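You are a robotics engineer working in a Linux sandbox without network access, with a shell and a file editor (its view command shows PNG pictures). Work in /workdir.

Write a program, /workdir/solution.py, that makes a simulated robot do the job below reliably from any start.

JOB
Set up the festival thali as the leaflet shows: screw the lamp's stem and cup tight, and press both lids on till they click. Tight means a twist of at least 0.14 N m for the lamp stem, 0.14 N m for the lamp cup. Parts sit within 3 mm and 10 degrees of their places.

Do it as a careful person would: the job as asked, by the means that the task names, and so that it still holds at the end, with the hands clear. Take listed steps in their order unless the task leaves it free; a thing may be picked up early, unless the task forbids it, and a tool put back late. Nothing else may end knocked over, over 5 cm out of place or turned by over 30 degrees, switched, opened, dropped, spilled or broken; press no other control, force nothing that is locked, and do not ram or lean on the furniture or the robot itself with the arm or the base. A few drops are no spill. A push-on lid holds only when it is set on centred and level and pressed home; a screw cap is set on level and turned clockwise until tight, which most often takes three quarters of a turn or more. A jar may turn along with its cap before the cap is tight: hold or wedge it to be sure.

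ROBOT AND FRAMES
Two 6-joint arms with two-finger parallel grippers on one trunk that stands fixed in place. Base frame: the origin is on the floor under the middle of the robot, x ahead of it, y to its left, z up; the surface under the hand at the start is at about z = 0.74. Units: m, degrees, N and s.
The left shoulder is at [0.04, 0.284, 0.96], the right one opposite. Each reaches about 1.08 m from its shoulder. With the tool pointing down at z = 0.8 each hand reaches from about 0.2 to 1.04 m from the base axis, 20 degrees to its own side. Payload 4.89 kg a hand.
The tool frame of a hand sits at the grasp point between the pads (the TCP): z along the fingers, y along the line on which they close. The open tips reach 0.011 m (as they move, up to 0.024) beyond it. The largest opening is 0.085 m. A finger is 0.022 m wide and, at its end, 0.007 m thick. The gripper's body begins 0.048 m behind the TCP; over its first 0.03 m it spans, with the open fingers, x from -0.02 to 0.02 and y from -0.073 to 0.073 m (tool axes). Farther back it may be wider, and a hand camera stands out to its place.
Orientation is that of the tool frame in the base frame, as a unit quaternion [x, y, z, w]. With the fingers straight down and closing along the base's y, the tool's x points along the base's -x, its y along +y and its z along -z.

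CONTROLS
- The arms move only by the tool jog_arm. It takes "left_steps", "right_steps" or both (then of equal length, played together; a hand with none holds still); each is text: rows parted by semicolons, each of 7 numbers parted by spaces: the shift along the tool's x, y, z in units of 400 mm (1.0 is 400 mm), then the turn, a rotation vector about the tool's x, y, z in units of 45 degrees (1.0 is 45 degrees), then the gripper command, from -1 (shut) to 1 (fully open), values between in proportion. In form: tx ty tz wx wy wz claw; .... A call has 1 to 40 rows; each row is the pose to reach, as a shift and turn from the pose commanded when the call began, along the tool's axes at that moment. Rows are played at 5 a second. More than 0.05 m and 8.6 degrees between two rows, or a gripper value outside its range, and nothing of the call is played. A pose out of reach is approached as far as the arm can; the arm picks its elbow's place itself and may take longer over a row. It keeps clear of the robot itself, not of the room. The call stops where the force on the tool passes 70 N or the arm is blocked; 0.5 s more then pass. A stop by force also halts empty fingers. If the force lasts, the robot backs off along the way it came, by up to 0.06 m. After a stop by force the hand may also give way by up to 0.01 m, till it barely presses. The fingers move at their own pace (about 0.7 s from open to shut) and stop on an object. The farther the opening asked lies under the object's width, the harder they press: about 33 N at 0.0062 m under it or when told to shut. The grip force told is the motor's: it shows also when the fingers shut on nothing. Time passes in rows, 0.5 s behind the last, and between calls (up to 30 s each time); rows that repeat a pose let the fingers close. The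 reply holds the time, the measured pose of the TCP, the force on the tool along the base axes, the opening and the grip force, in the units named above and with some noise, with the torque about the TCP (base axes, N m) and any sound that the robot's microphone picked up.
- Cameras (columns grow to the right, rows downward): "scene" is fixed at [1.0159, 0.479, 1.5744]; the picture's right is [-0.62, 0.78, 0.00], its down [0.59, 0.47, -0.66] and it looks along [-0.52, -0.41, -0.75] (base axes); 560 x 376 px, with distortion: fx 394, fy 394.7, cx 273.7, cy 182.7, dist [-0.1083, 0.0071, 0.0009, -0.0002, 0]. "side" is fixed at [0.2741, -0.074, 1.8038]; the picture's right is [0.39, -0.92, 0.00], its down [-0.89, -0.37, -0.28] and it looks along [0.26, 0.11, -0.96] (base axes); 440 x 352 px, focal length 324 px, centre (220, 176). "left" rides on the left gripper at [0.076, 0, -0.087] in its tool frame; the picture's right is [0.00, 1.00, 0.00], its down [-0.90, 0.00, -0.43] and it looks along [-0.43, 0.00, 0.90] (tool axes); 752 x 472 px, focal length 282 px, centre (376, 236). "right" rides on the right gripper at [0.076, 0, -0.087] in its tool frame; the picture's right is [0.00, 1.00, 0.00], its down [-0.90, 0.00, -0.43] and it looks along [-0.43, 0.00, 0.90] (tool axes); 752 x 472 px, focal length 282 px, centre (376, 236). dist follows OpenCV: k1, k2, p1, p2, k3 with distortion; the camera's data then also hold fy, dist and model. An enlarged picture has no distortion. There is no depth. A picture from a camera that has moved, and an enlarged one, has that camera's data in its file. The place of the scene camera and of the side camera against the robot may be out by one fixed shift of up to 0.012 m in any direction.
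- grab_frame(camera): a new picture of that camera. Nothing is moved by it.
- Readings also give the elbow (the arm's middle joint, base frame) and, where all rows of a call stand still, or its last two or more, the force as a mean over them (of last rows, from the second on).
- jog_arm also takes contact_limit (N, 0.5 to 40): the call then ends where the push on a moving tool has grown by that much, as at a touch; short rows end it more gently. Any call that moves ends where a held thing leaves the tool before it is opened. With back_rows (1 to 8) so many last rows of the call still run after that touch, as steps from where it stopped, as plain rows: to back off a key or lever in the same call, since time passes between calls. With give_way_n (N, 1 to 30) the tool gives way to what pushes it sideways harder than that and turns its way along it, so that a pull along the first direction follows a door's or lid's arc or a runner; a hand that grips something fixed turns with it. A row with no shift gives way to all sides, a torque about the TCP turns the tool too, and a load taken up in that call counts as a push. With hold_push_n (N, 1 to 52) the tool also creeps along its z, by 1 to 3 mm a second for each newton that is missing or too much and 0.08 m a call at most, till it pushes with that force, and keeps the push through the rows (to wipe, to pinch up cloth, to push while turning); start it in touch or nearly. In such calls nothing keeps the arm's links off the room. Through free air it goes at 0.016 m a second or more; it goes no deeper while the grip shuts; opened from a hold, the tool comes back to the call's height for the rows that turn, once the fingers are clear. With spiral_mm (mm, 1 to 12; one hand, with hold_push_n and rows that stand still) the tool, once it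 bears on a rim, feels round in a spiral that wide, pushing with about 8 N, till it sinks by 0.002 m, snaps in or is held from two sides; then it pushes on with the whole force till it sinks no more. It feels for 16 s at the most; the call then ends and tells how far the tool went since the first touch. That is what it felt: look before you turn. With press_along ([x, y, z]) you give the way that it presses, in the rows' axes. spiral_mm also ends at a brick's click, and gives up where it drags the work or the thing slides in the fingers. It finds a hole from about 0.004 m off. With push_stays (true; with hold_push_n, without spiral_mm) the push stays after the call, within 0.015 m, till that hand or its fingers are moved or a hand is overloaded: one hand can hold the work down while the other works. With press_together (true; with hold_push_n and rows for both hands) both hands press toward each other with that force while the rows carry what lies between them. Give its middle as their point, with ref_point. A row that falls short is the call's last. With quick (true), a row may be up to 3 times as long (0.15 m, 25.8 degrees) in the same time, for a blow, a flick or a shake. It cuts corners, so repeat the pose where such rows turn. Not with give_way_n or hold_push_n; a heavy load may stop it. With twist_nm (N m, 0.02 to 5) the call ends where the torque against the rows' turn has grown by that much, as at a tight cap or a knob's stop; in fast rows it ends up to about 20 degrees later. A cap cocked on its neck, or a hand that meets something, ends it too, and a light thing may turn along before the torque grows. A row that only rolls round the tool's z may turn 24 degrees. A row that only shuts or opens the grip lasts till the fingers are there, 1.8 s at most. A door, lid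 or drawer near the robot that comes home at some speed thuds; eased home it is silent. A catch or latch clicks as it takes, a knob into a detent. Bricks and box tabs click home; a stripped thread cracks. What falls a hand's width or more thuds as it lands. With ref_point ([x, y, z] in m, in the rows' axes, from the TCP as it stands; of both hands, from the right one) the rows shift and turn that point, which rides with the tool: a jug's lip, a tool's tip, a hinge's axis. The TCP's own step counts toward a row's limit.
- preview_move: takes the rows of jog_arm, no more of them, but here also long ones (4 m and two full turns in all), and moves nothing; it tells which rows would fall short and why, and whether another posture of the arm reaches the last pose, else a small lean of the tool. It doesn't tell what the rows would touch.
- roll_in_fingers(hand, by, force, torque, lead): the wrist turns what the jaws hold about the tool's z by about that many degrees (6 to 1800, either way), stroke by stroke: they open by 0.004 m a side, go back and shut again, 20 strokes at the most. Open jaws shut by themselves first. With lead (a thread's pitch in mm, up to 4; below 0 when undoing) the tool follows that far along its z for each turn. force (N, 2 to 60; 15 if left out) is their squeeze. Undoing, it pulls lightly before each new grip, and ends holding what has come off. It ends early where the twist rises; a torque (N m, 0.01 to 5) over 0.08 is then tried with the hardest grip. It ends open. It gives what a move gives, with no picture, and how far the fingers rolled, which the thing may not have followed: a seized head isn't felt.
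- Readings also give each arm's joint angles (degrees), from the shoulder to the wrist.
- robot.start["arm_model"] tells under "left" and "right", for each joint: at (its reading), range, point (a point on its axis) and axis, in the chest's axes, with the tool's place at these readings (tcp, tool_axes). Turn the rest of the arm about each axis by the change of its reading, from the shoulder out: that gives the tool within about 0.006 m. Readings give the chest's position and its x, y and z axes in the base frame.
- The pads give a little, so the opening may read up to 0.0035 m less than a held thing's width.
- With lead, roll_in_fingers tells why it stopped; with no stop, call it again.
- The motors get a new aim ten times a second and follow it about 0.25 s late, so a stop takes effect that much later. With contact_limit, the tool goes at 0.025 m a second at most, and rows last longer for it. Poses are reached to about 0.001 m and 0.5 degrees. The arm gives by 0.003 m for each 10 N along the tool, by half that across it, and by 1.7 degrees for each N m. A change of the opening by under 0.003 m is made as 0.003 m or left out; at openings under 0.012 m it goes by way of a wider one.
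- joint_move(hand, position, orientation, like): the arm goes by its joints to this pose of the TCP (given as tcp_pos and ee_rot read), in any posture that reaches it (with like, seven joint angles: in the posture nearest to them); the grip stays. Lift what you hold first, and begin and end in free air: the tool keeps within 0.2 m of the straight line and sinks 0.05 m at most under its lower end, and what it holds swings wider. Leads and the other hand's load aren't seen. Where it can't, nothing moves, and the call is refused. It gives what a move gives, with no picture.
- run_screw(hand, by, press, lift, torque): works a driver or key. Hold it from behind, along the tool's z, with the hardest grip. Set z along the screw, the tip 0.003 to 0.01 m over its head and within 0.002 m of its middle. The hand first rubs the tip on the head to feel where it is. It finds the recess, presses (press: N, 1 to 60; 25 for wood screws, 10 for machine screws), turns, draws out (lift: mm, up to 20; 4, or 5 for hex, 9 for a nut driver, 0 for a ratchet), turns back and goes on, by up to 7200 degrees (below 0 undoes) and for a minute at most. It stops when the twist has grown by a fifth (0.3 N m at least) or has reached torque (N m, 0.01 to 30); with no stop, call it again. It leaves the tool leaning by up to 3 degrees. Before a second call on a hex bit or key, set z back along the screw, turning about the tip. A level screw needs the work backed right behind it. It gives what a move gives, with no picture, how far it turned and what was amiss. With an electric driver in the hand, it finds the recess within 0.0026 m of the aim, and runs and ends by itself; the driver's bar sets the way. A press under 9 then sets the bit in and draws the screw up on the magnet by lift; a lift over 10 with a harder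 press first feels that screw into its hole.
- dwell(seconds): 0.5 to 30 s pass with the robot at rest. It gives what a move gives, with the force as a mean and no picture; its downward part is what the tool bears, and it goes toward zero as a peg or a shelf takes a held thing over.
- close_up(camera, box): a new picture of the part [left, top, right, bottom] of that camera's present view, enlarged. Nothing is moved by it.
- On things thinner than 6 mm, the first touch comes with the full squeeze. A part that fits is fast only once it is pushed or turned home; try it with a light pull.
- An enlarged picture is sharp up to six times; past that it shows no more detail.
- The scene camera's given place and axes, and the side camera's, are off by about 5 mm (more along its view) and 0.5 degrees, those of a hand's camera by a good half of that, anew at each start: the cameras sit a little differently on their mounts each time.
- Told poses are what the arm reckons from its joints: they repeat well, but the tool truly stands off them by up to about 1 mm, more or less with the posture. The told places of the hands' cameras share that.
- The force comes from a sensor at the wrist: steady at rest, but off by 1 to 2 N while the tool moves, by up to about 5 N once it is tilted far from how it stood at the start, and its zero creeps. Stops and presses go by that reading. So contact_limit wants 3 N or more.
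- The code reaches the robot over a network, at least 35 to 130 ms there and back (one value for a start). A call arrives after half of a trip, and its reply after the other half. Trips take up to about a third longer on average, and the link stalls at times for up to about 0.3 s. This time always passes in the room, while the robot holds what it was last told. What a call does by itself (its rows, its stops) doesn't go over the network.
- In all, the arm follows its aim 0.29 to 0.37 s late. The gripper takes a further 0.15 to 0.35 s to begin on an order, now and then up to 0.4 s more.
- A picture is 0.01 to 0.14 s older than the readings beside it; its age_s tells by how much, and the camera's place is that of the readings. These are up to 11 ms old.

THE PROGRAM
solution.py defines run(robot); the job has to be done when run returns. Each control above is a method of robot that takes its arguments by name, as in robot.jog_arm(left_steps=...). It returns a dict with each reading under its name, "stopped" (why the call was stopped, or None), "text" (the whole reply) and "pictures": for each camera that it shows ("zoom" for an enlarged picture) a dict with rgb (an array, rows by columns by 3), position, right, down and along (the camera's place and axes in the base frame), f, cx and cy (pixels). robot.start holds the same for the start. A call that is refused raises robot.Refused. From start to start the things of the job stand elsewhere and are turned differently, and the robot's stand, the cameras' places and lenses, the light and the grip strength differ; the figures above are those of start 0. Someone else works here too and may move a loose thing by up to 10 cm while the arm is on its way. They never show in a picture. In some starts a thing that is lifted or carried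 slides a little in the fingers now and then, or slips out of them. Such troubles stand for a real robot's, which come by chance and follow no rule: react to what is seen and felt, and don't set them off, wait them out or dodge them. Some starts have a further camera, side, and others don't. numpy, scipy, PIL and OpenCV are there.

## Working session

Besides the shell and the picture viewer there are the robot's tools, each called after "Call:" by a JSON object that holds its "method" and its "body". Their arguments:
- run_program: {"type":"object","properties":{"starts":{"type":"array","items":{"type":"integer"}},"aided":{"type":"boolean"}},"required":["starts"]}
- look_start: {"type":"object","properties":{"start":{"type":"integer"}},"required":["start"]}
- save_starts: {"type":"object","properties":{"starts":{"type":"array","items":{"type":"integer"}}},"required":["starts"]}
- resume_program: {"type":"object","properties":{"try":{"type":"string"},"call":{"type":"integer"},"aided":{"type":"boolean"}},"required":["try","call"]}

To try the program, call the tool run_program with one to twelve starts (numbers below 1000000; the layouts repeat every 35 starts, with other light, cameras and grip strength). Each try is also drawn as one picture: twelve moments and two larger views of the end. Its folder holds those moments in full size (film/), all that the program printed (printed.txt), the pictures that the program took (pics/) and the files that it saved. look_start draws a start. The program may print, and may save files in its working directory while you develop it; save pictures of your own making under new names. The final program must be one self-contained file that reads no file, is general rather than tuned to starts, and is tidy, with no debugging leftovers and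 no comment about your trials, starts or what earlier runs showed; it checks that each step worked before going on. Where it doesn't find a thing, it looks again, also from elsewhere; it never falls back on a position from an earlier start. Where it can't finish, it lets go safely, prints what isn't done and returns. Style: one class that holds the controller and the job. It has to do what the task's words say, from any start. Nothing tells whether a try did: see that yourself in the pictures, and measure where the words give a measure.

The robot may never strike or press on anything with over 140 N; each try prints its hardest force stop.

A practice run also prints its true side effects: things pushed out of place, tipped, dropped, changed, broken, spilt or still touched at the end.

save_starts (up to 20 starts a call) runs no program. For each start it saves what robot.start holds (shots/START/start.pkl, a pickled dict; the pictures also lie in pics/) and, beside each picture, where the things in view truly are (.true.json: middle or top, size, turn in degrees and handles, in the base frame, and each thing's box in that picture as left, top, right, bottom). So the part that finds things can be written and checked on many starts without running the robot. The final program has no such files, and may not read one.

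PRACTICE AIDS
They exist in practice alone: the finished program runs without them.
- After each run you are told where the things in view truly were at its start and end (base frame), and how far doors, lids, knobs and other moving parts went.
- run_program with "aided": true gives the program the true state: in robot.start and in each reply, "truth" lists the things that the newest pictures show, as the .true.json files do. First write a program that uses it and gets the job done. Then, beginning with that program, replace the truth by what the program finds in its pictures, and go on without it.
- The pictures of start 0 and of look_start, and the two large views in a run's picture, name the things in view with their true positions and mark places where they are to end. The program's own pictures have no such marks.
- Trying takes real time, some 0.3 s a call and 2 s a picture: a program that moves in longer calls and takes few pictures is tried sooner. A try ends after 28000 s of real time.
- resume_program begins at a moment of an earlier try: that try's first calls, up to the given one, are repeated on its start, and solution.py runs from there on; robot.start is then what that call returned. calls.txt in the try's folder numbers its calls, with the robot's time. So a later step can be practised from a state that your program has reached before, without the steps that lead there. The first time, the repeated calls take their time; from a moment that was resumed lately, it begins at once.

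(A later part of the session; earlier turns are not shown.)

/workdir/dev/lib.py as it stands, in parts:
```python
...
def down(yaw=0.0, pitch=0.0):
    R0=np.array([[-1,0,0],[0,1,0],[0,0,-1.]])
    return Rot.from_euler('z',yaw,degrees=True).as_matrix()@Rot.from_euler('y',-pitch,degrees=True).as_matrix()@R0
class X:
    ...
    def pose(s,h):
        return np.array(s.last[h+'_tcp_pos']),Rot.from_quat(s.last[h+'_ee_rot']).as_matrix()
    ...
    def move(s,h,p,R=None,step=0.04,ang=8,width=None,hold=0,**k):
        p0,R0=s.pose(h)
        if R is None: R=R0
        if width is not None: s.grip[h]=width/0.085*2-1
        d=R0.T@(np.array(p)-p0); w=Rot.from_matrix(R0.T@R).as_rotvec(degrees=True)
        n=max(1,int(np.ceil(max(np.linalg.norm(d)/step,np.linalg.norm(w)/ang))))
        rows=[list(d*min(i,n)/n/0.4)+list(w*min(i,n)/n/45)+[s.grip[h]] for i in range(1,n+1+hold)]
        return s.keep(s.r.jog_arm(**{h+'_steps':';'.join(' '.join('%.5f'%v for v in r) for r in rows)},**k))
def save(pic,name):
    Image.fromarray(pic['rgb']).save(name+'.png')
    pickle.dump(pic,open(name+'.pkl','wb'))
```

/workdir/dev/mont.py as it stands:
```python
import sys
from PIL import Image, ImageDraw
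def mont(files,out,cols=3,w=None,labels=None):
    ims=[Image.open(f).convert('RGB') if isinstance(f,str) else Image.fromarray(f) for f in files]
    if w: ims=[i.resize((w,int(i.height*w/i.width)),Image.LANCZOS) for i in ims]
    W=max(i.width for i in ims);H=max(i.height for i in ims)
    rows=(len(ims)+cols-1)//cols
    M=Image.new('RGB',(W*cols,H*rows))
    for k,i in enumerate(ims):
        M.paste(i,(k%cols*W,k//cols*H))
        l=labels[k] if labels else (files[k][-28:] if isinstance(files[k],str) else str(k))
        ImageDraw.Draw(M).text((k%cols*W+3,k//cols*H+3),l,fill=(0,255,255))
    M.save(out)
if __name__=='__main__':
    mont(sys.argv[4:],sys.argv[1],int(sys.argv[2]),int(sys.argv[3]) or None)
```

View /tmp/a.png

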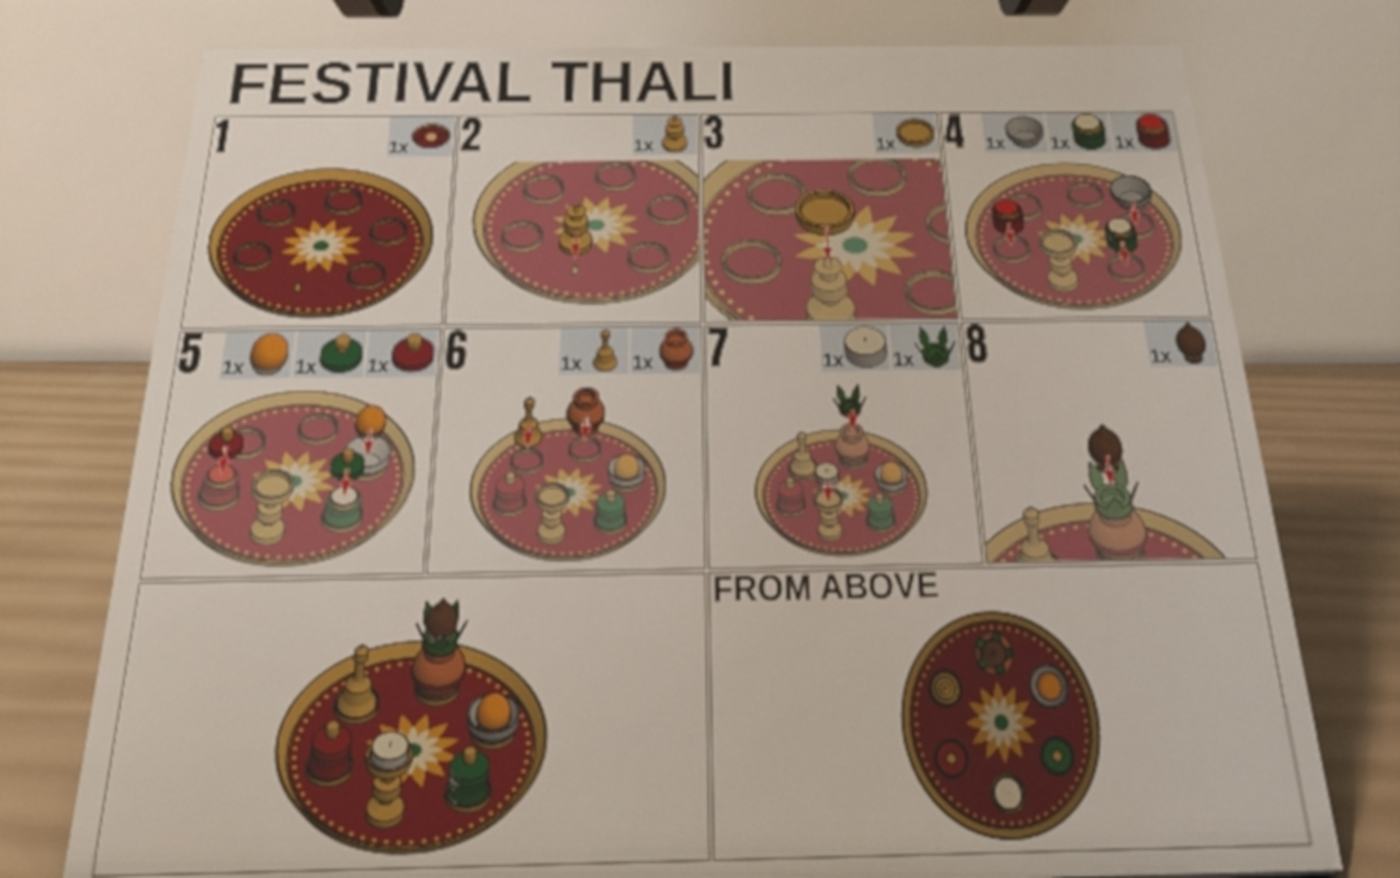

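View /tmp/m.png

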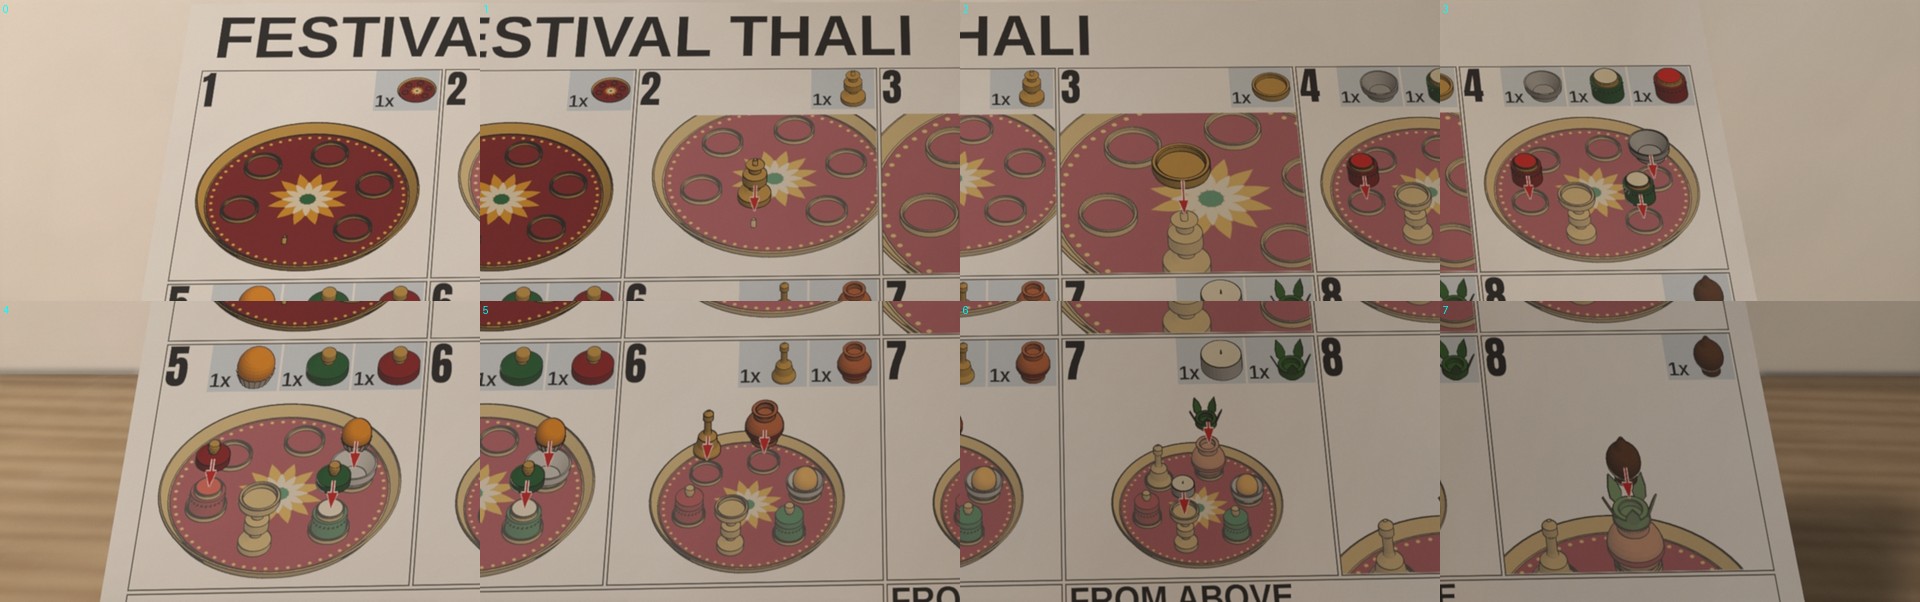

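```bash
cd /workdir; cat > dev/summ.py <<'E'
import json,glob,pickle,collections,numpy as np
A=collections.defaultdict(list)
for s in range(35):
    th={}
    for f in glob.glob(f'shots/{s}/pics/*.true.json'):
        for t in json.load(open(f))['things']: th[t['name']]=t
    for n,t in th.items(): A[n].append((s,t))
    P=[(n,np.array(t['centre'][:2]),t['size'][0]/2) for n,t in th.items() if t['size'][0]<0.1]
    m=min((np.linalg.norm(a[1]-b[1]),a[0],b[0]) for a in P for b in P if a[0]<b[0])
    pl=np.array(th['thali plate']['centre'][:2])
    m2=min((np.linalg.norm(a[1]-pl)-a[2]-0.14,a[0]) for a in P)
    print(s,len(th),'%.3f %s/%s'%m,'%.3f %s'%m2,pl,th['thali plate']['yaw'],th.get('thali leaflet',{}).get('centre'),th.get('thali leaflet',{}).get('yaw'))
for n,l in A.items():
    c=np.array([t['centre'] for s,t in l])
    print(n,len(l),c.min(0),c.max(0),set(tuple(t['size']) for s,t in l))
    print('    ',' '.join(f"{s}:{t['tilt']}" for s,t in l if t['tilt']))
E
python3 dev/summ.py
```

```text
0 16 0.072 rice pot lid/tea light 0.024 copper urn [0.585 0.02 ] -90.0 [0.896, 0.033, 0.873] -88.0
1 16 0.074 powder pot lid/rice pot 0.029 hand bell [ 0.535 -0.03 ] -90.0 [0.852, -0.097, 0.873] -86.0
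2 16 0.070 lamp stem/sweet bowl 0.044 rice pot lid [0.535 0.02 ] -90.0 [0.868, 0.052, 0.873] -91.0
3 16 0.073 lamp stem/sweet bowl 0.033 sweet bowl [0.635 0.07 ] -90.0 [0.938, 0.007, 0.873] -80.0
4 15 0.095 hand bell/powder pot 0.030 tea light [ 0.635 -0.03 ] -90.0 None None
5 16 0.064 powder pot/tea light 0.040 copper urn [0.585 0.07 ] -90.0 [0.9, 0.004, 0.873] -82.0
6 15 0.076 laddoo sweet/model coconut 0.034 hand bell [0.685 0.07 ] -90.0 None None
7 16 0.077 hand bell/model coconut 0.042 powder pot lid [0.635 0.02 ] -90.0 [0.966, -0.017, 0.873] -79.0
8 16 0.079 copper urn/model coconut 0.052 copper urn [0.635 0.12 ] -90.0 [0.956, 0.11, 0.873] -106.0
9 15 0.072 hand bell/model coconut 0.034 hand bell [ 0.635 -0.03 ] -90.0 None None
10 15 0.086 leaf crown/powder pot lid 0.043 powder pot [0.585 0.02 ] -90.0 None None
11 16 0.079 lamp cup/rice pot 0.033 sweet bowl [0.535 0.07 ] -90.0 [0.839, 0.03, 0.873] -87.0
12 15 0.073 lamp stem/rice pot 0.040 rice pot lid [0.685 0.12 ] -90.0 None None
13 15 0.081 lamp cup/rice pot 0.018 powder pot [0.735 0.02 ] -90.0 None None
14 15 0.069 lamp stem/sweet bowl 0.060 laddoo sweet [0.735 0.07 ] -90.0 None None
15 15 0.077 copper urn/powder pot 0.058 model coconut [0.735 0.07 ] -90.0 None None
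16 16 0.063 laddoo sweet/model coconut 0.031 powder pot lid [ 0.635 -0.03 ] -90.0 [0.965, -0.035, 0.873] -103.0
17 15 0.078 lamp stem/sweet bowl 0.045 copper urn [0.685 0.07 ] -90.0 None None
18 16 0.086 powder pot lid/sweet bowl 0.046 copper urn [0.635 0.02 ] -90.0 [0.92, -0.024, 0.873] -85.0
19 15 0.075 hand bell/laddoo sweet 0.030 lamp stem [0.635 0.02 ] -90.0 None None
20 16 0.078 hand bell/powder pot 0.031 tea light [0.585 0.12 ] -90.0 [0.886, 0.056, 0.873] -89.0
21 15 0.078 hand bell/model coconut 0.059 rice pot [0.685 0.12 ] -90.0 None None
22 16 0.088 powder pot/rice pot lid 0.024 tea light [ 0.585 -0.03 ] -90.0 [0.917, -0.044, 0.873] -93.0
23 16 0.081 hand bell/model coconut 0.040 laddoo sweet [ 0.685 -0.03 ] -90.0 [0.979, -0.013, 0.873] -88.0
24 16 0.080 powder pot lid/rice pot 0.021 model coconut [0.585 0.12 ] -90.0 [0.911, 0.169, 0.873] -83.0
25 16 0.065 laddoo sweet/model coconut 0.079 leaf crown [0.685 0.02 ] -90.0 [1.018, 0.019, 0.873] -78.0
26 15 0.075 model coconut/rice pot lid 0.032 model coconut [0.685 0.07 ] -90.0 None None
27 16 0.092 lamp stem/sweet bowl 0.041 hand bell [0.585 0.02 ] -90.0 [0.892, 0.086, 0.873] -83.0
28 16 0.067 powder pot/rice pot lid 0.073 rice pot [0.585 0.07 ] -90.0 [0.882, 0.096, 0.873] -94.0
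29 16 0.089 rice pot/sweet bowl 0.067 laddoo sweet [0.585 0.12 ] -90.0 [0.916, 0.135, 0.873] -104.0
30 15 0.081 laddoo sweet/rice pot lid 0.056 tea light [0.635 0.07 ] -90.0 None None
31 15 0.087 lamp stem/powder pot lid 0.027 leaf crown [0.735 0.07 ] -90.0 None None
32 16 0.086 laddoo sweet/powder pot 0.028 copper urn [0.685 0.07 ] -90.0 [1.006, 0.077, 0.873] -101.0
33 16 0.090 hand bell/rice pot lid 0.037 leaf crown [0.635 0.12 ] -90.0 [0.96, 0.122, 0.873] -95.0
34 16 0.082 laddoo sweet/model coconut 0.021 lamp stem [0.585 0.12 ] -90.0 [0.879, 0.068, 0.873] -97.0
tea light 35 [ 0.344 -0.449  0.748] [0.841 0.115 0.757] {(0.038, 0.038, 0.016)}
     0:24 3:20 4:16 9:16 10:18 13:16 14:24 19:22 22:18 25:16 26:17 27:29 29:24
powder pot 35 [ 0.399 -0.482  0.756] [ 0.803 -0.151  0.765] {(0.04, 0.04, 0.032)}
     24:17 26:28 29:17 30:16 31:16 34:19
rice pot 35 [ 0.35  -0.005  0.756] [0.875 0.517 0.765] {(0.04, 0.04, 0.032)}
     0:15 1:15 2:18 3:28 4:17 6:17 7:15 11:20 16:14 17:18 23:19 27:15 29:24 31:21 33:20
copper urn 35 [ 0.525 -0.514  0.769] [ 0.844 -0.078  0.778] {(0.056, 0.056, 0.058)}
     2:16
leaf crown 35 [0.343 0.175 0.761] [0.882 0.581 0.771] {(0.053, 0.056, 0.043)}
     2:49 10:37 12:33 28:48
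model coconut 35 [ 0.425 -0.489  0.757] [ 0.926 -0.043  0.775] {(0.035, 0.035, 0.053)}
     3:82 13:82
hand bell 35 [ 0.39  -0.462  0.753] [ 0.79  -0.03   0.787] {(0.04, 0.04, 0.076)}
     0:17 12:20 25:21 26:23 27:15 28:15 32:15 34:101
sweet bowl 35 [0.403 0.171 0.751] [0.796 0.574 0.76 ] {(0.055, 0.055, 0.023)}
     1:29 4:20 5:27 14:20 15:30 18:19 28:28 31:15 33:19
laddoo sweet 35 [ 0.349 -0.467  0.758] [ 0.853 -0.061  0.767] {(0.036, 0.036, 0.036)}
     9:151
lamp stem 35 [0.4   0.206 0.755] [0.869 0.636 0.764] {(0.038, 0.038, 0.06)}
     0:99 1:99 2:99 3:99 4:99 5:98 6:100 7:112 8:111 9:97 10:99 11:99 12:99 13:99 14:111 15:99 16:99 17:99 18:99 19:99 20:99 21:99 22:99 23:99 24:97 25:99 26:88 27:99 28:99 29:99 30:99 31:99 32:99 33:99 34:99
lamp cup 35 [0.39  0.107 0.75 ] [0.803 0.601 0.758] {(0.048, 0.048, 0.019)}
     4:12 22:25 28:27 30:18 32:38
powder pot lid 35 [0.405 0.096 0.753] [0.845 0.61  0.762] {(0.041, 0.041, 0.026)}
     5:21 6:19 7:15 14:17 17:15 18:15 23:16 26:20 34:20
rice pot lid 35 [ 0.403 -0.51   0.753] [ 0.986 -0.077  0.762] {(0.041, 0.041, 0.026)}
     3:17 4:24 5:26 7:18 10:23 22:17 23:13 27:18 30:20
thali plate 35 [ 0.535 -0.03   0.757] [0.735 0.12  0.757] {(0.28, 0.28, 0.016)}
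     
green project board 35 [ 0.525 -0.03   0.744] [0.725 0.12  0.744] {(0.8, 0.32, 0.009)}
     
thali leaflet 21 [ 0.839 -0.097  0.873] [1.018 0.169 0.873] {(0.42, 0.193, 0.265)}
     
```

View /workdir/runs/004_start0/film.png

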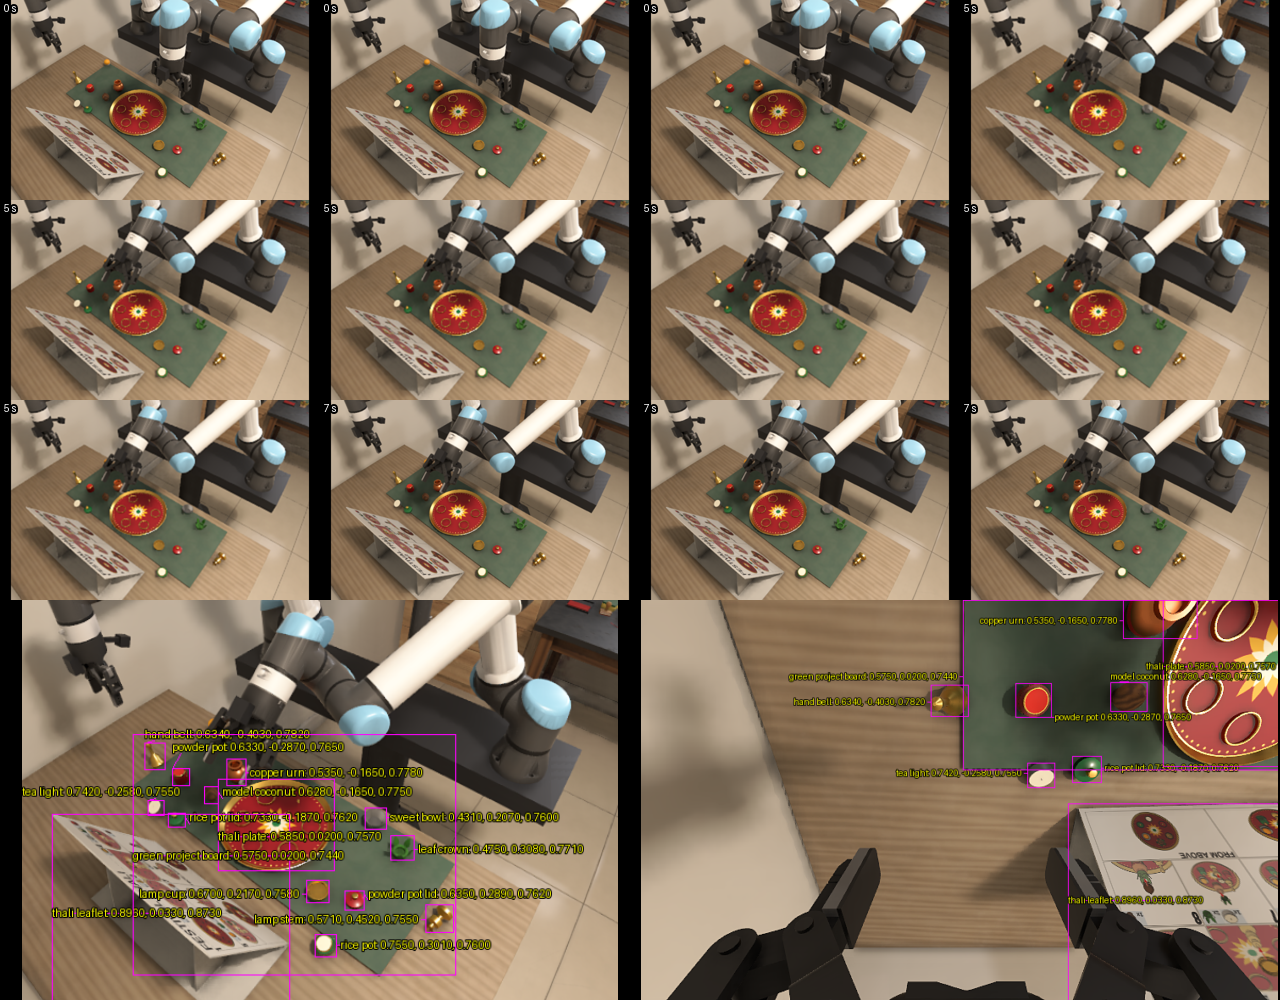

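```bash
cd /workdir; cat >> dev/lib.py <<'E'
CAM_P=np.array([0.076,0,-0.087])
def proj(pic,P):
    d=np.asarray(P)-pic['position']; z=d@pic['along']
    return np.stack([pic['cx']+pic['f']*(d@pic['right'])/z,pic['cy']+pic['f']*(d@pic['down'])/z],-1)
def view_pose(T,az,el,dist,off=8):
    R=down(az,90-25.4-el+off)
    a=np.radians(az);e=np.radians(el)
    c=np.array(T)-dist*np.array([np.cos(a)*np.cos(e),np.sin(a)*np.cos(e),-np.sin(e)])
    return c-R@CAM_P,R
def zoom(x,h,T,rad):
    p,R=x.pose(h)
    pic=dict(position=p+R@CAM_P,right=R@[0,1,0],down=R@[-0.903,0,-0.429],along=R@[-0.429,0,0.903],f=282.4,cx=376,cy=236)
    u=proj(pic,T); r=rad*282.4/((np.array(T)-pic['position'])@pic['along'])
    o=x.r.close_up(camera=h,box=[int(max(0,u[0]-r)),int(max(0,u[1]-r)),int(min(752,u[0]+r)),int(min(472,u[1]+r))])
    return o['pictures']['zoom']
E
cat dev/lib.py > solution.py; cat >> solution.py <<'E'
def run(robot):
    x=X(robot)
    T={t['name']:t for t in robot.start['truth']}
    pickle.dump(T,open('truth.pkl','wb'))
    x.move('right',[0.45,-0.6,1.05],down(0))
    for h in ('left','right'):
        for n,t in T.items():
            c=np.array(t['centre'])
            if t['size'][0]>0.1 or (c[1]>T['thali plate']['centre'][1])!=(h=='left'): continue
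            for el in (85,50,20):
                az=(-70 if h=='left' else 70) if el==20 else 0
                p,R=view_pose(c,az,el,0.22)
                if el==20: x.move(h,p+[0,0,0.06],R)
                o=x.move(h,p,R,hold=2)
                if o['stopped']: print(n,el,o['stopped'])
                save(zoom(x,h,c,0.048),n.replace(' ','_')+'_%d'%el)
            x.move(h,p+[0,0,0.1],R)
        if h=='left':
            c=np.array(T['thali plate']['centre'])
            for el in (89,30):
                p,R=view_pose(c,0,el,0.3,20); x.move(h,p,R,hold=2)
                save(zoom(x,h,c,0.16),'plate_%d'%el)
                save(zoom(x,h,c+[-0.085,0,0],0.04),'stud_%d'%el)
                save(zoom(x,h,c+[-0.04,0.075,0],0.04),'ring_%d'%el)
            x.move('left',[0.45,0.6,1.05],down(0))
E
```

```text
(no output)
```

Call:
{"method": "run_program", "body": {"starts": [21], "aided": true}}

```text
start 21: the program ran to its end; ended at 164 s after 114 calls; force stops 0; side effects: none; picture: runs/005_start21/film.png
truly, at the start (base frame, m): tea light middle [0.52, -0.074, 0.757], turned 26.0 degrees; powder pot middle [0.673, -0.23, 0.765], turned -67.0 degrees; rice pot middle [0.793, 0.31, 0.765], turned -45.0 degrees; copper urn middle [0.747, -0.264, 0.778], turned 164.0 degrees; leaf crown middle [0.7, 0.376, 0.771], turned 150.0 degrees; model coconut middle [0.825, -0.134, 0.775], turned -99.0 degrees; hand bell middle [0.748, -0.12, 0.787], turned -133.0 degrees; sweet bowl middle [0.75, 0.492, 0.76], turned 58.0 degrees; laddoo sweet middle [0.584, -0.349, 0.758], turned -6.0 degrees; lamp stem middle [0.586, 0.394, 0.764], turned -113.0 degrees; lamp cup middle [0.718, 0.601, 0.75], turned 68.0 degrees; powder pot lid middle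 [0.825, 0.469, 0.762], turned -96.0 degrees; rice pot lid middle [0.651, -0.144, 0.762], turned -160.0 degrees; thali plate middle [0.685, 0.12, 0.757], turned -90.0 degrees; green project board middle [0.675, 0.12, 0.744], turned -90.0 degrees
truly, at the end (base frame, m): tea light middle [0.52, -0.074, 0.757], turned 26.0 degrees; powder pot middle [0.673, -0.23, 0.765], turned -67.0 degrees; rice pot middle [0.793, 0.31, 0.765], turned -45.0 degrees; copper urn middle [0.747, -0.264, 0.778], turned 164.0 degrees; leaf crown middle [0.7, 0.376, 0.771], turned 150.0 degrees; model coconut middle [0.825, -0.134, 0.775], turned -99.0 degrees; hand bell middle [0.748, -0.12, 0.787], turned -133.0 degrees; sweet bowl middle [0.75, 0.492, 0.76], turned 58.0 degrees; laddoo sweet middle [0.584, -0.349, 0.758], turned -6.0 degrees; lamp stem middle [0.586, 0.394, 0.764], turned -113.0 degrees; lamp cup middle [0.718, 0.601, 0.75], turned 68.0 degrees; powder pot lid middle [0.825, 0.469, 0.762], turned -96.0 degrees; rice pot lid middle [0.651, -0.144, 0.762], turned -160.0 degrees; thali plate middle [0.685, 0.12, 0.757], turned -90.0 degrees; green project board middle [0.675, 0.12, 0.744], turned -90.0 degrees
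powder pot 20 stopped in row 2 (right hand): the arm was blocked (forearm on something outside); the commanded pose is now the measured one
copper urn 20 stopped in row 2 (right hand): the arm was blocked (forearm on something outside); the commanded pose is now the measured one
laddoo sweet 20 stopped in row 3 (right hand): the arm was blocked (forearm on something outside); the commanded pose is now the measured one
```

```bash
cd /workdir/runs/005_start21; python3 ../../dev/mont.py /tmp/m.png 5 380 $(ls *_20.png) stud_30.png ring_30.png; python3 ../../dev/mont.py /tmp/n.png 5 380 $(ls *_50.png) plate_30.png plate_89.png; python3 ../../dev/mont.py /tmp/o.png 5 380 $(ls *_85.png) stud_89.png ring_89.png; ls film
```

```text
00_0s.png
01_11s.png
02_29s.png
03_40s.png
04_52s.png
05_69s.png
06_83s.png
07_100s.png
08_111s.png
09_126s.png
10_153s.png
11_164s.png
```

View /tmp/m.png

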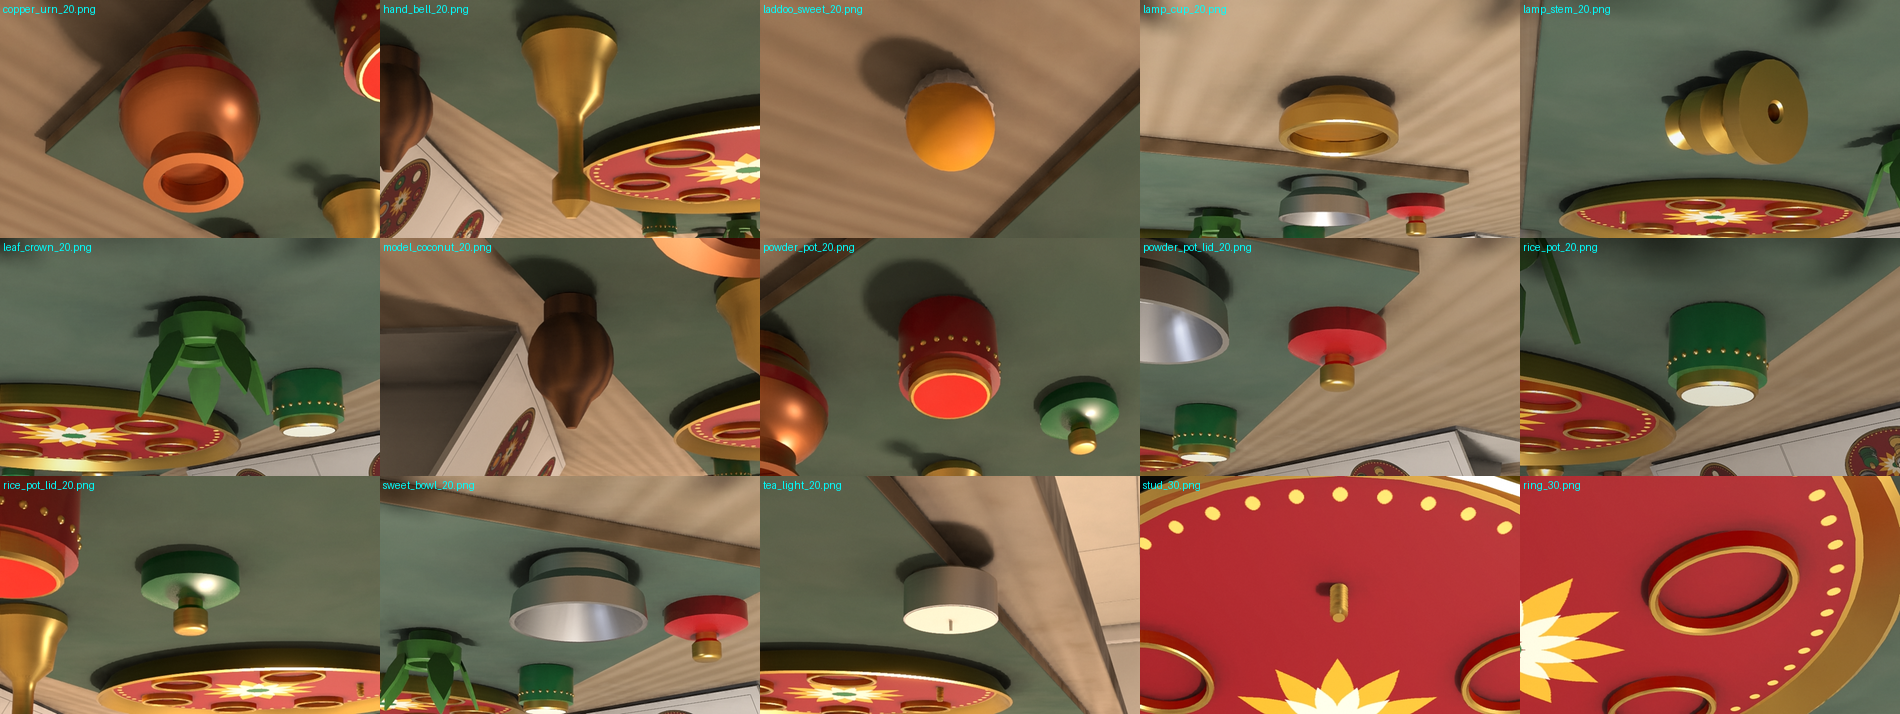

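View /tmp/n.png

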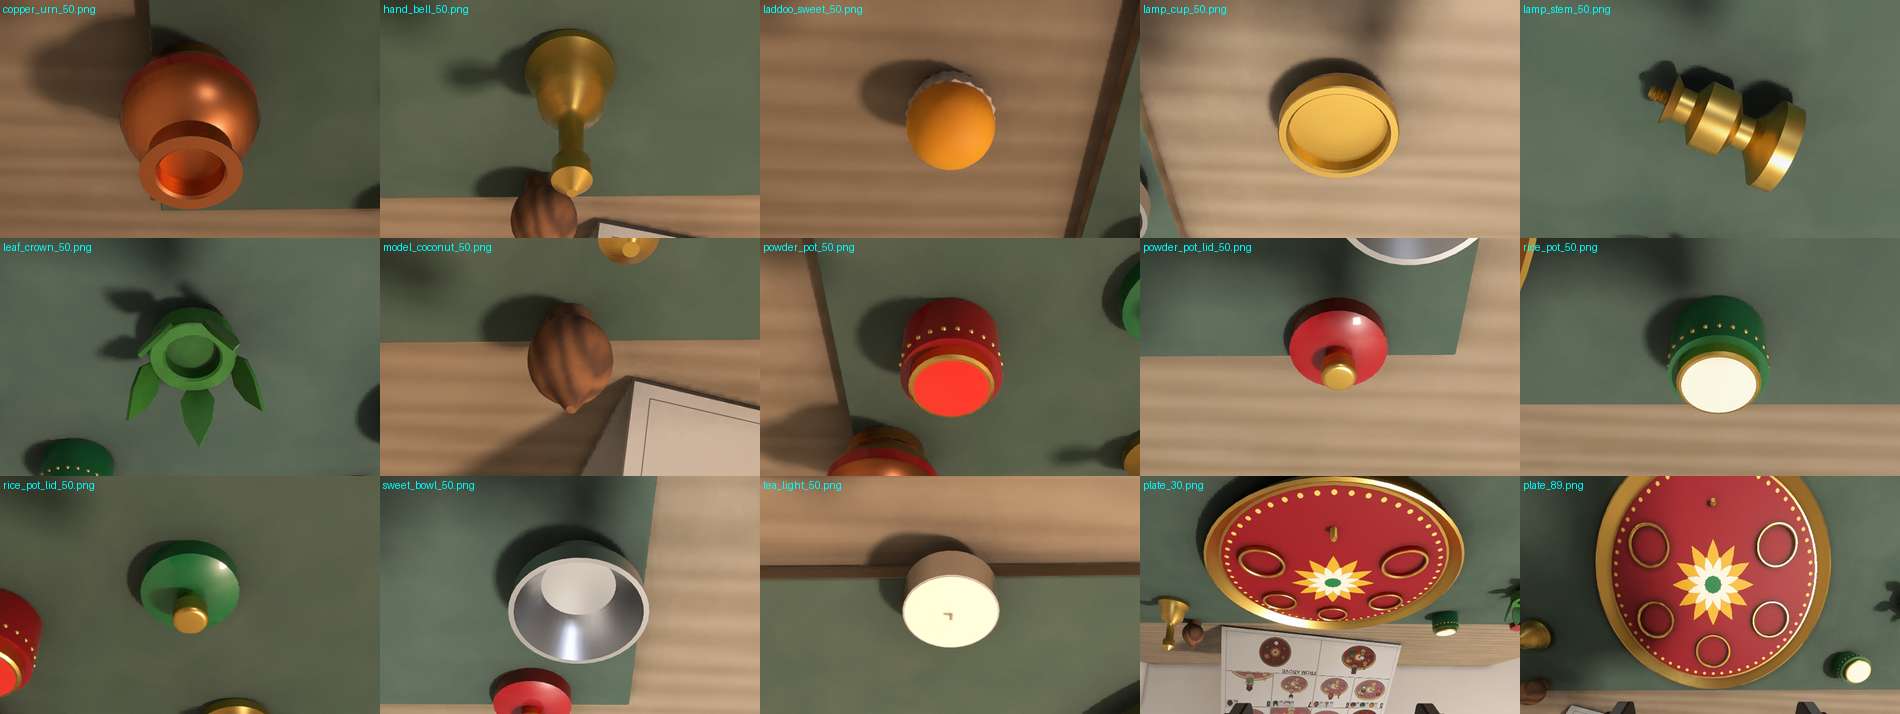

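View /tmp/o.png

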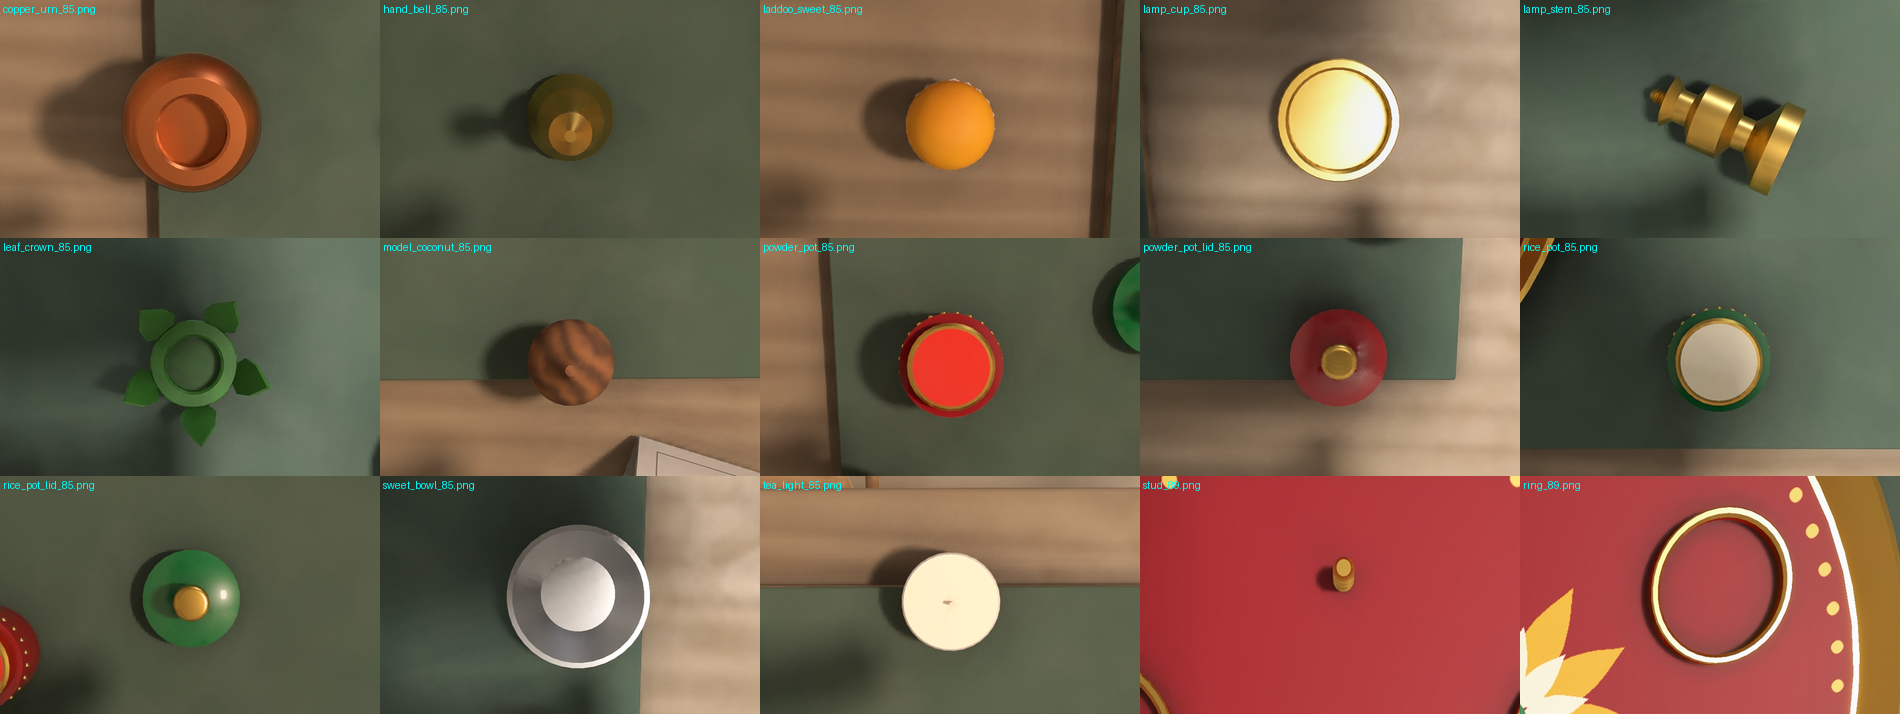

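```bash
cd /workdir/; python3 dev/mont.py /tmp/m.png 3 0 runs/005_start21/film/{07,08,09}*.png shots/{20,25,10}/pics/000_scene.png shots/{10,25,9}/pics/000_side.png
```

```text
(no output)
```

View /tmp/m.png

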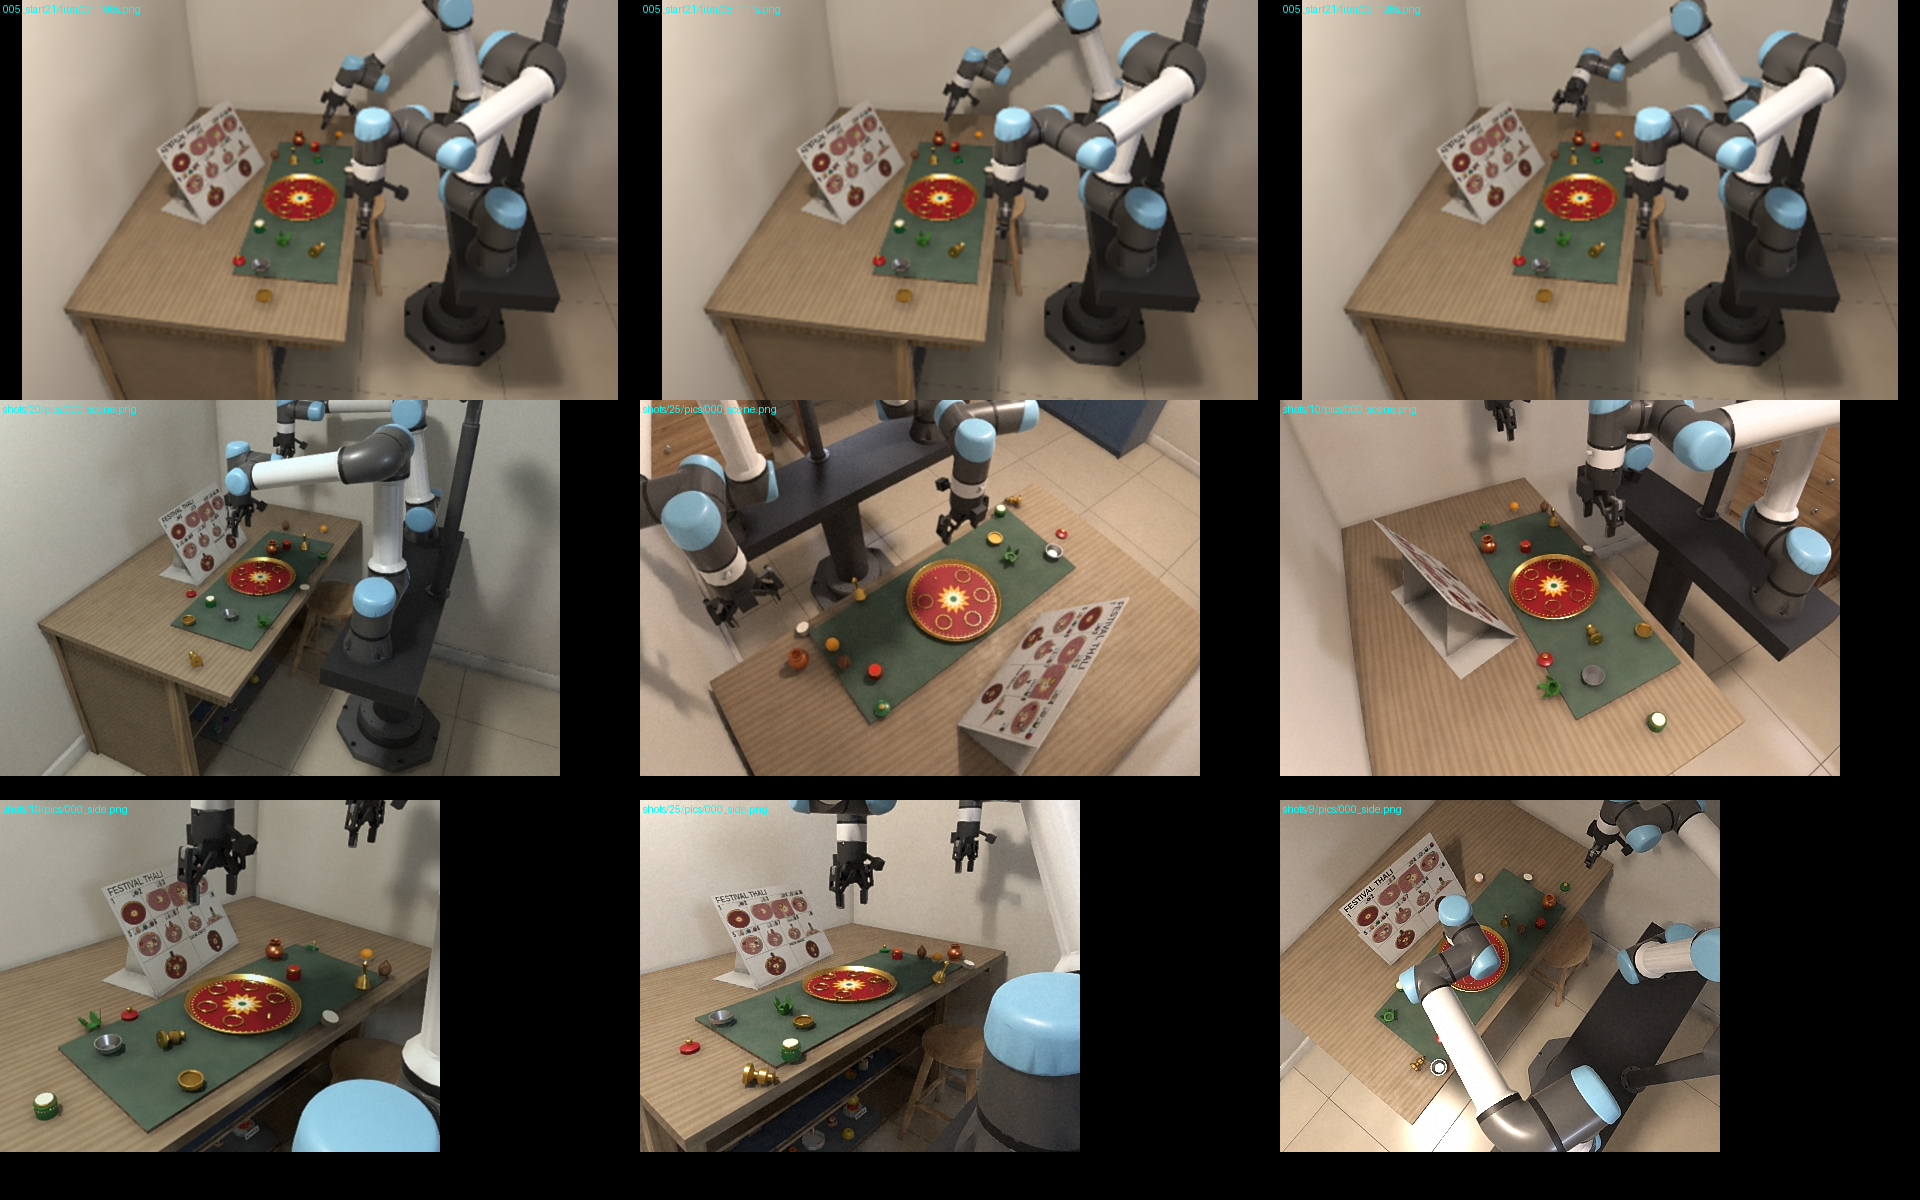

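```bash
cd /workdir/; cat > dev/rect.py <<'E'
import sys,pickle,numpy as np,cv2
sys.path.insert(0,'/workdir/dev')
from lib import proj
from mont import mont
d='/workdir/runs/005_start21/'
T=pickle.load(open(d+'truth.pkl','rb'))
def rect(pic,O,ex,ez,xr=32,z0=-10,z1=62,s=10):
    xs=np.arange(-xr*s,xr*s)/s; zs=np.arange(z1*s,z0*s,-1)/s
    P=O+xs[None,:,None]*ex*1e-3+zs[:,None,None]*ez*1e-3
    uv=proj(pic,P).astype(np.float32)
    im=cv2.remap(pic['rgb'],uv[...,0]-.5,uv[...,1]-.5,cv2.INTER_CUBIC)
    im=(255*(im/255.)**0.7).astype(np.uint8)
    g=im.copy()
    for x in range(-xr+xr%5,xr,5):
        cv2.line(g,((x+xr)*s,0),((x+xr)*s,9999),(255,255,255),1); cv2.putText(im,str(x),((x+xr)*s+1,im.shape[0]-4),0,.4,(0,255,255))
    for z in range(z0,z1,5):
        cv2.line(g,(0,(z1-z)*s),(9999,(z1-z)*s),(255,255,255),1); cv2.putText(im,str(z),(1,(z1-z)*s-2),0,.4,(0,255,255))
    return cv2.addWeighted(im,.75,g,.25,0)
if __name__=='__main__':
    out=[]
    for n in sys.argv[2:]:
        t=T[n.replace('_',' ')]; pic=pickle.load(open(d+n+'_20.pkl','rb'))
        O=np.array(t['centre'][:2]+[t['foot_top_z'][0]])
        v=O-pic['position']; ex=np.cross(v,[0,0,1]); ex/=np.linalg.norm(ex)
        print(n,np.degrees(np.arctan2(-v[2],np.hypot(v[0],v[1]))))
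        out.append(rect(pic,O,ex,np.array([0,0,1.]),z1=int(sys.argv[1])))
    mont(out,'/tmp/m.png',3,labels=sys.argv[2:])
E
python3 dev/rect.py 45 lamp_cup powder_pot_lid rice_pot sweet_bowl tea_light leaf_crown
```

```text
lamp_cup 21.947325390194404
powder_pot_lid 22.68517005770752
rice_pot 23.671212169942304
sweet_bowl 22.372006827202927
tea_light 21.723746477066705
leaf_crown 24.70726239824412
```

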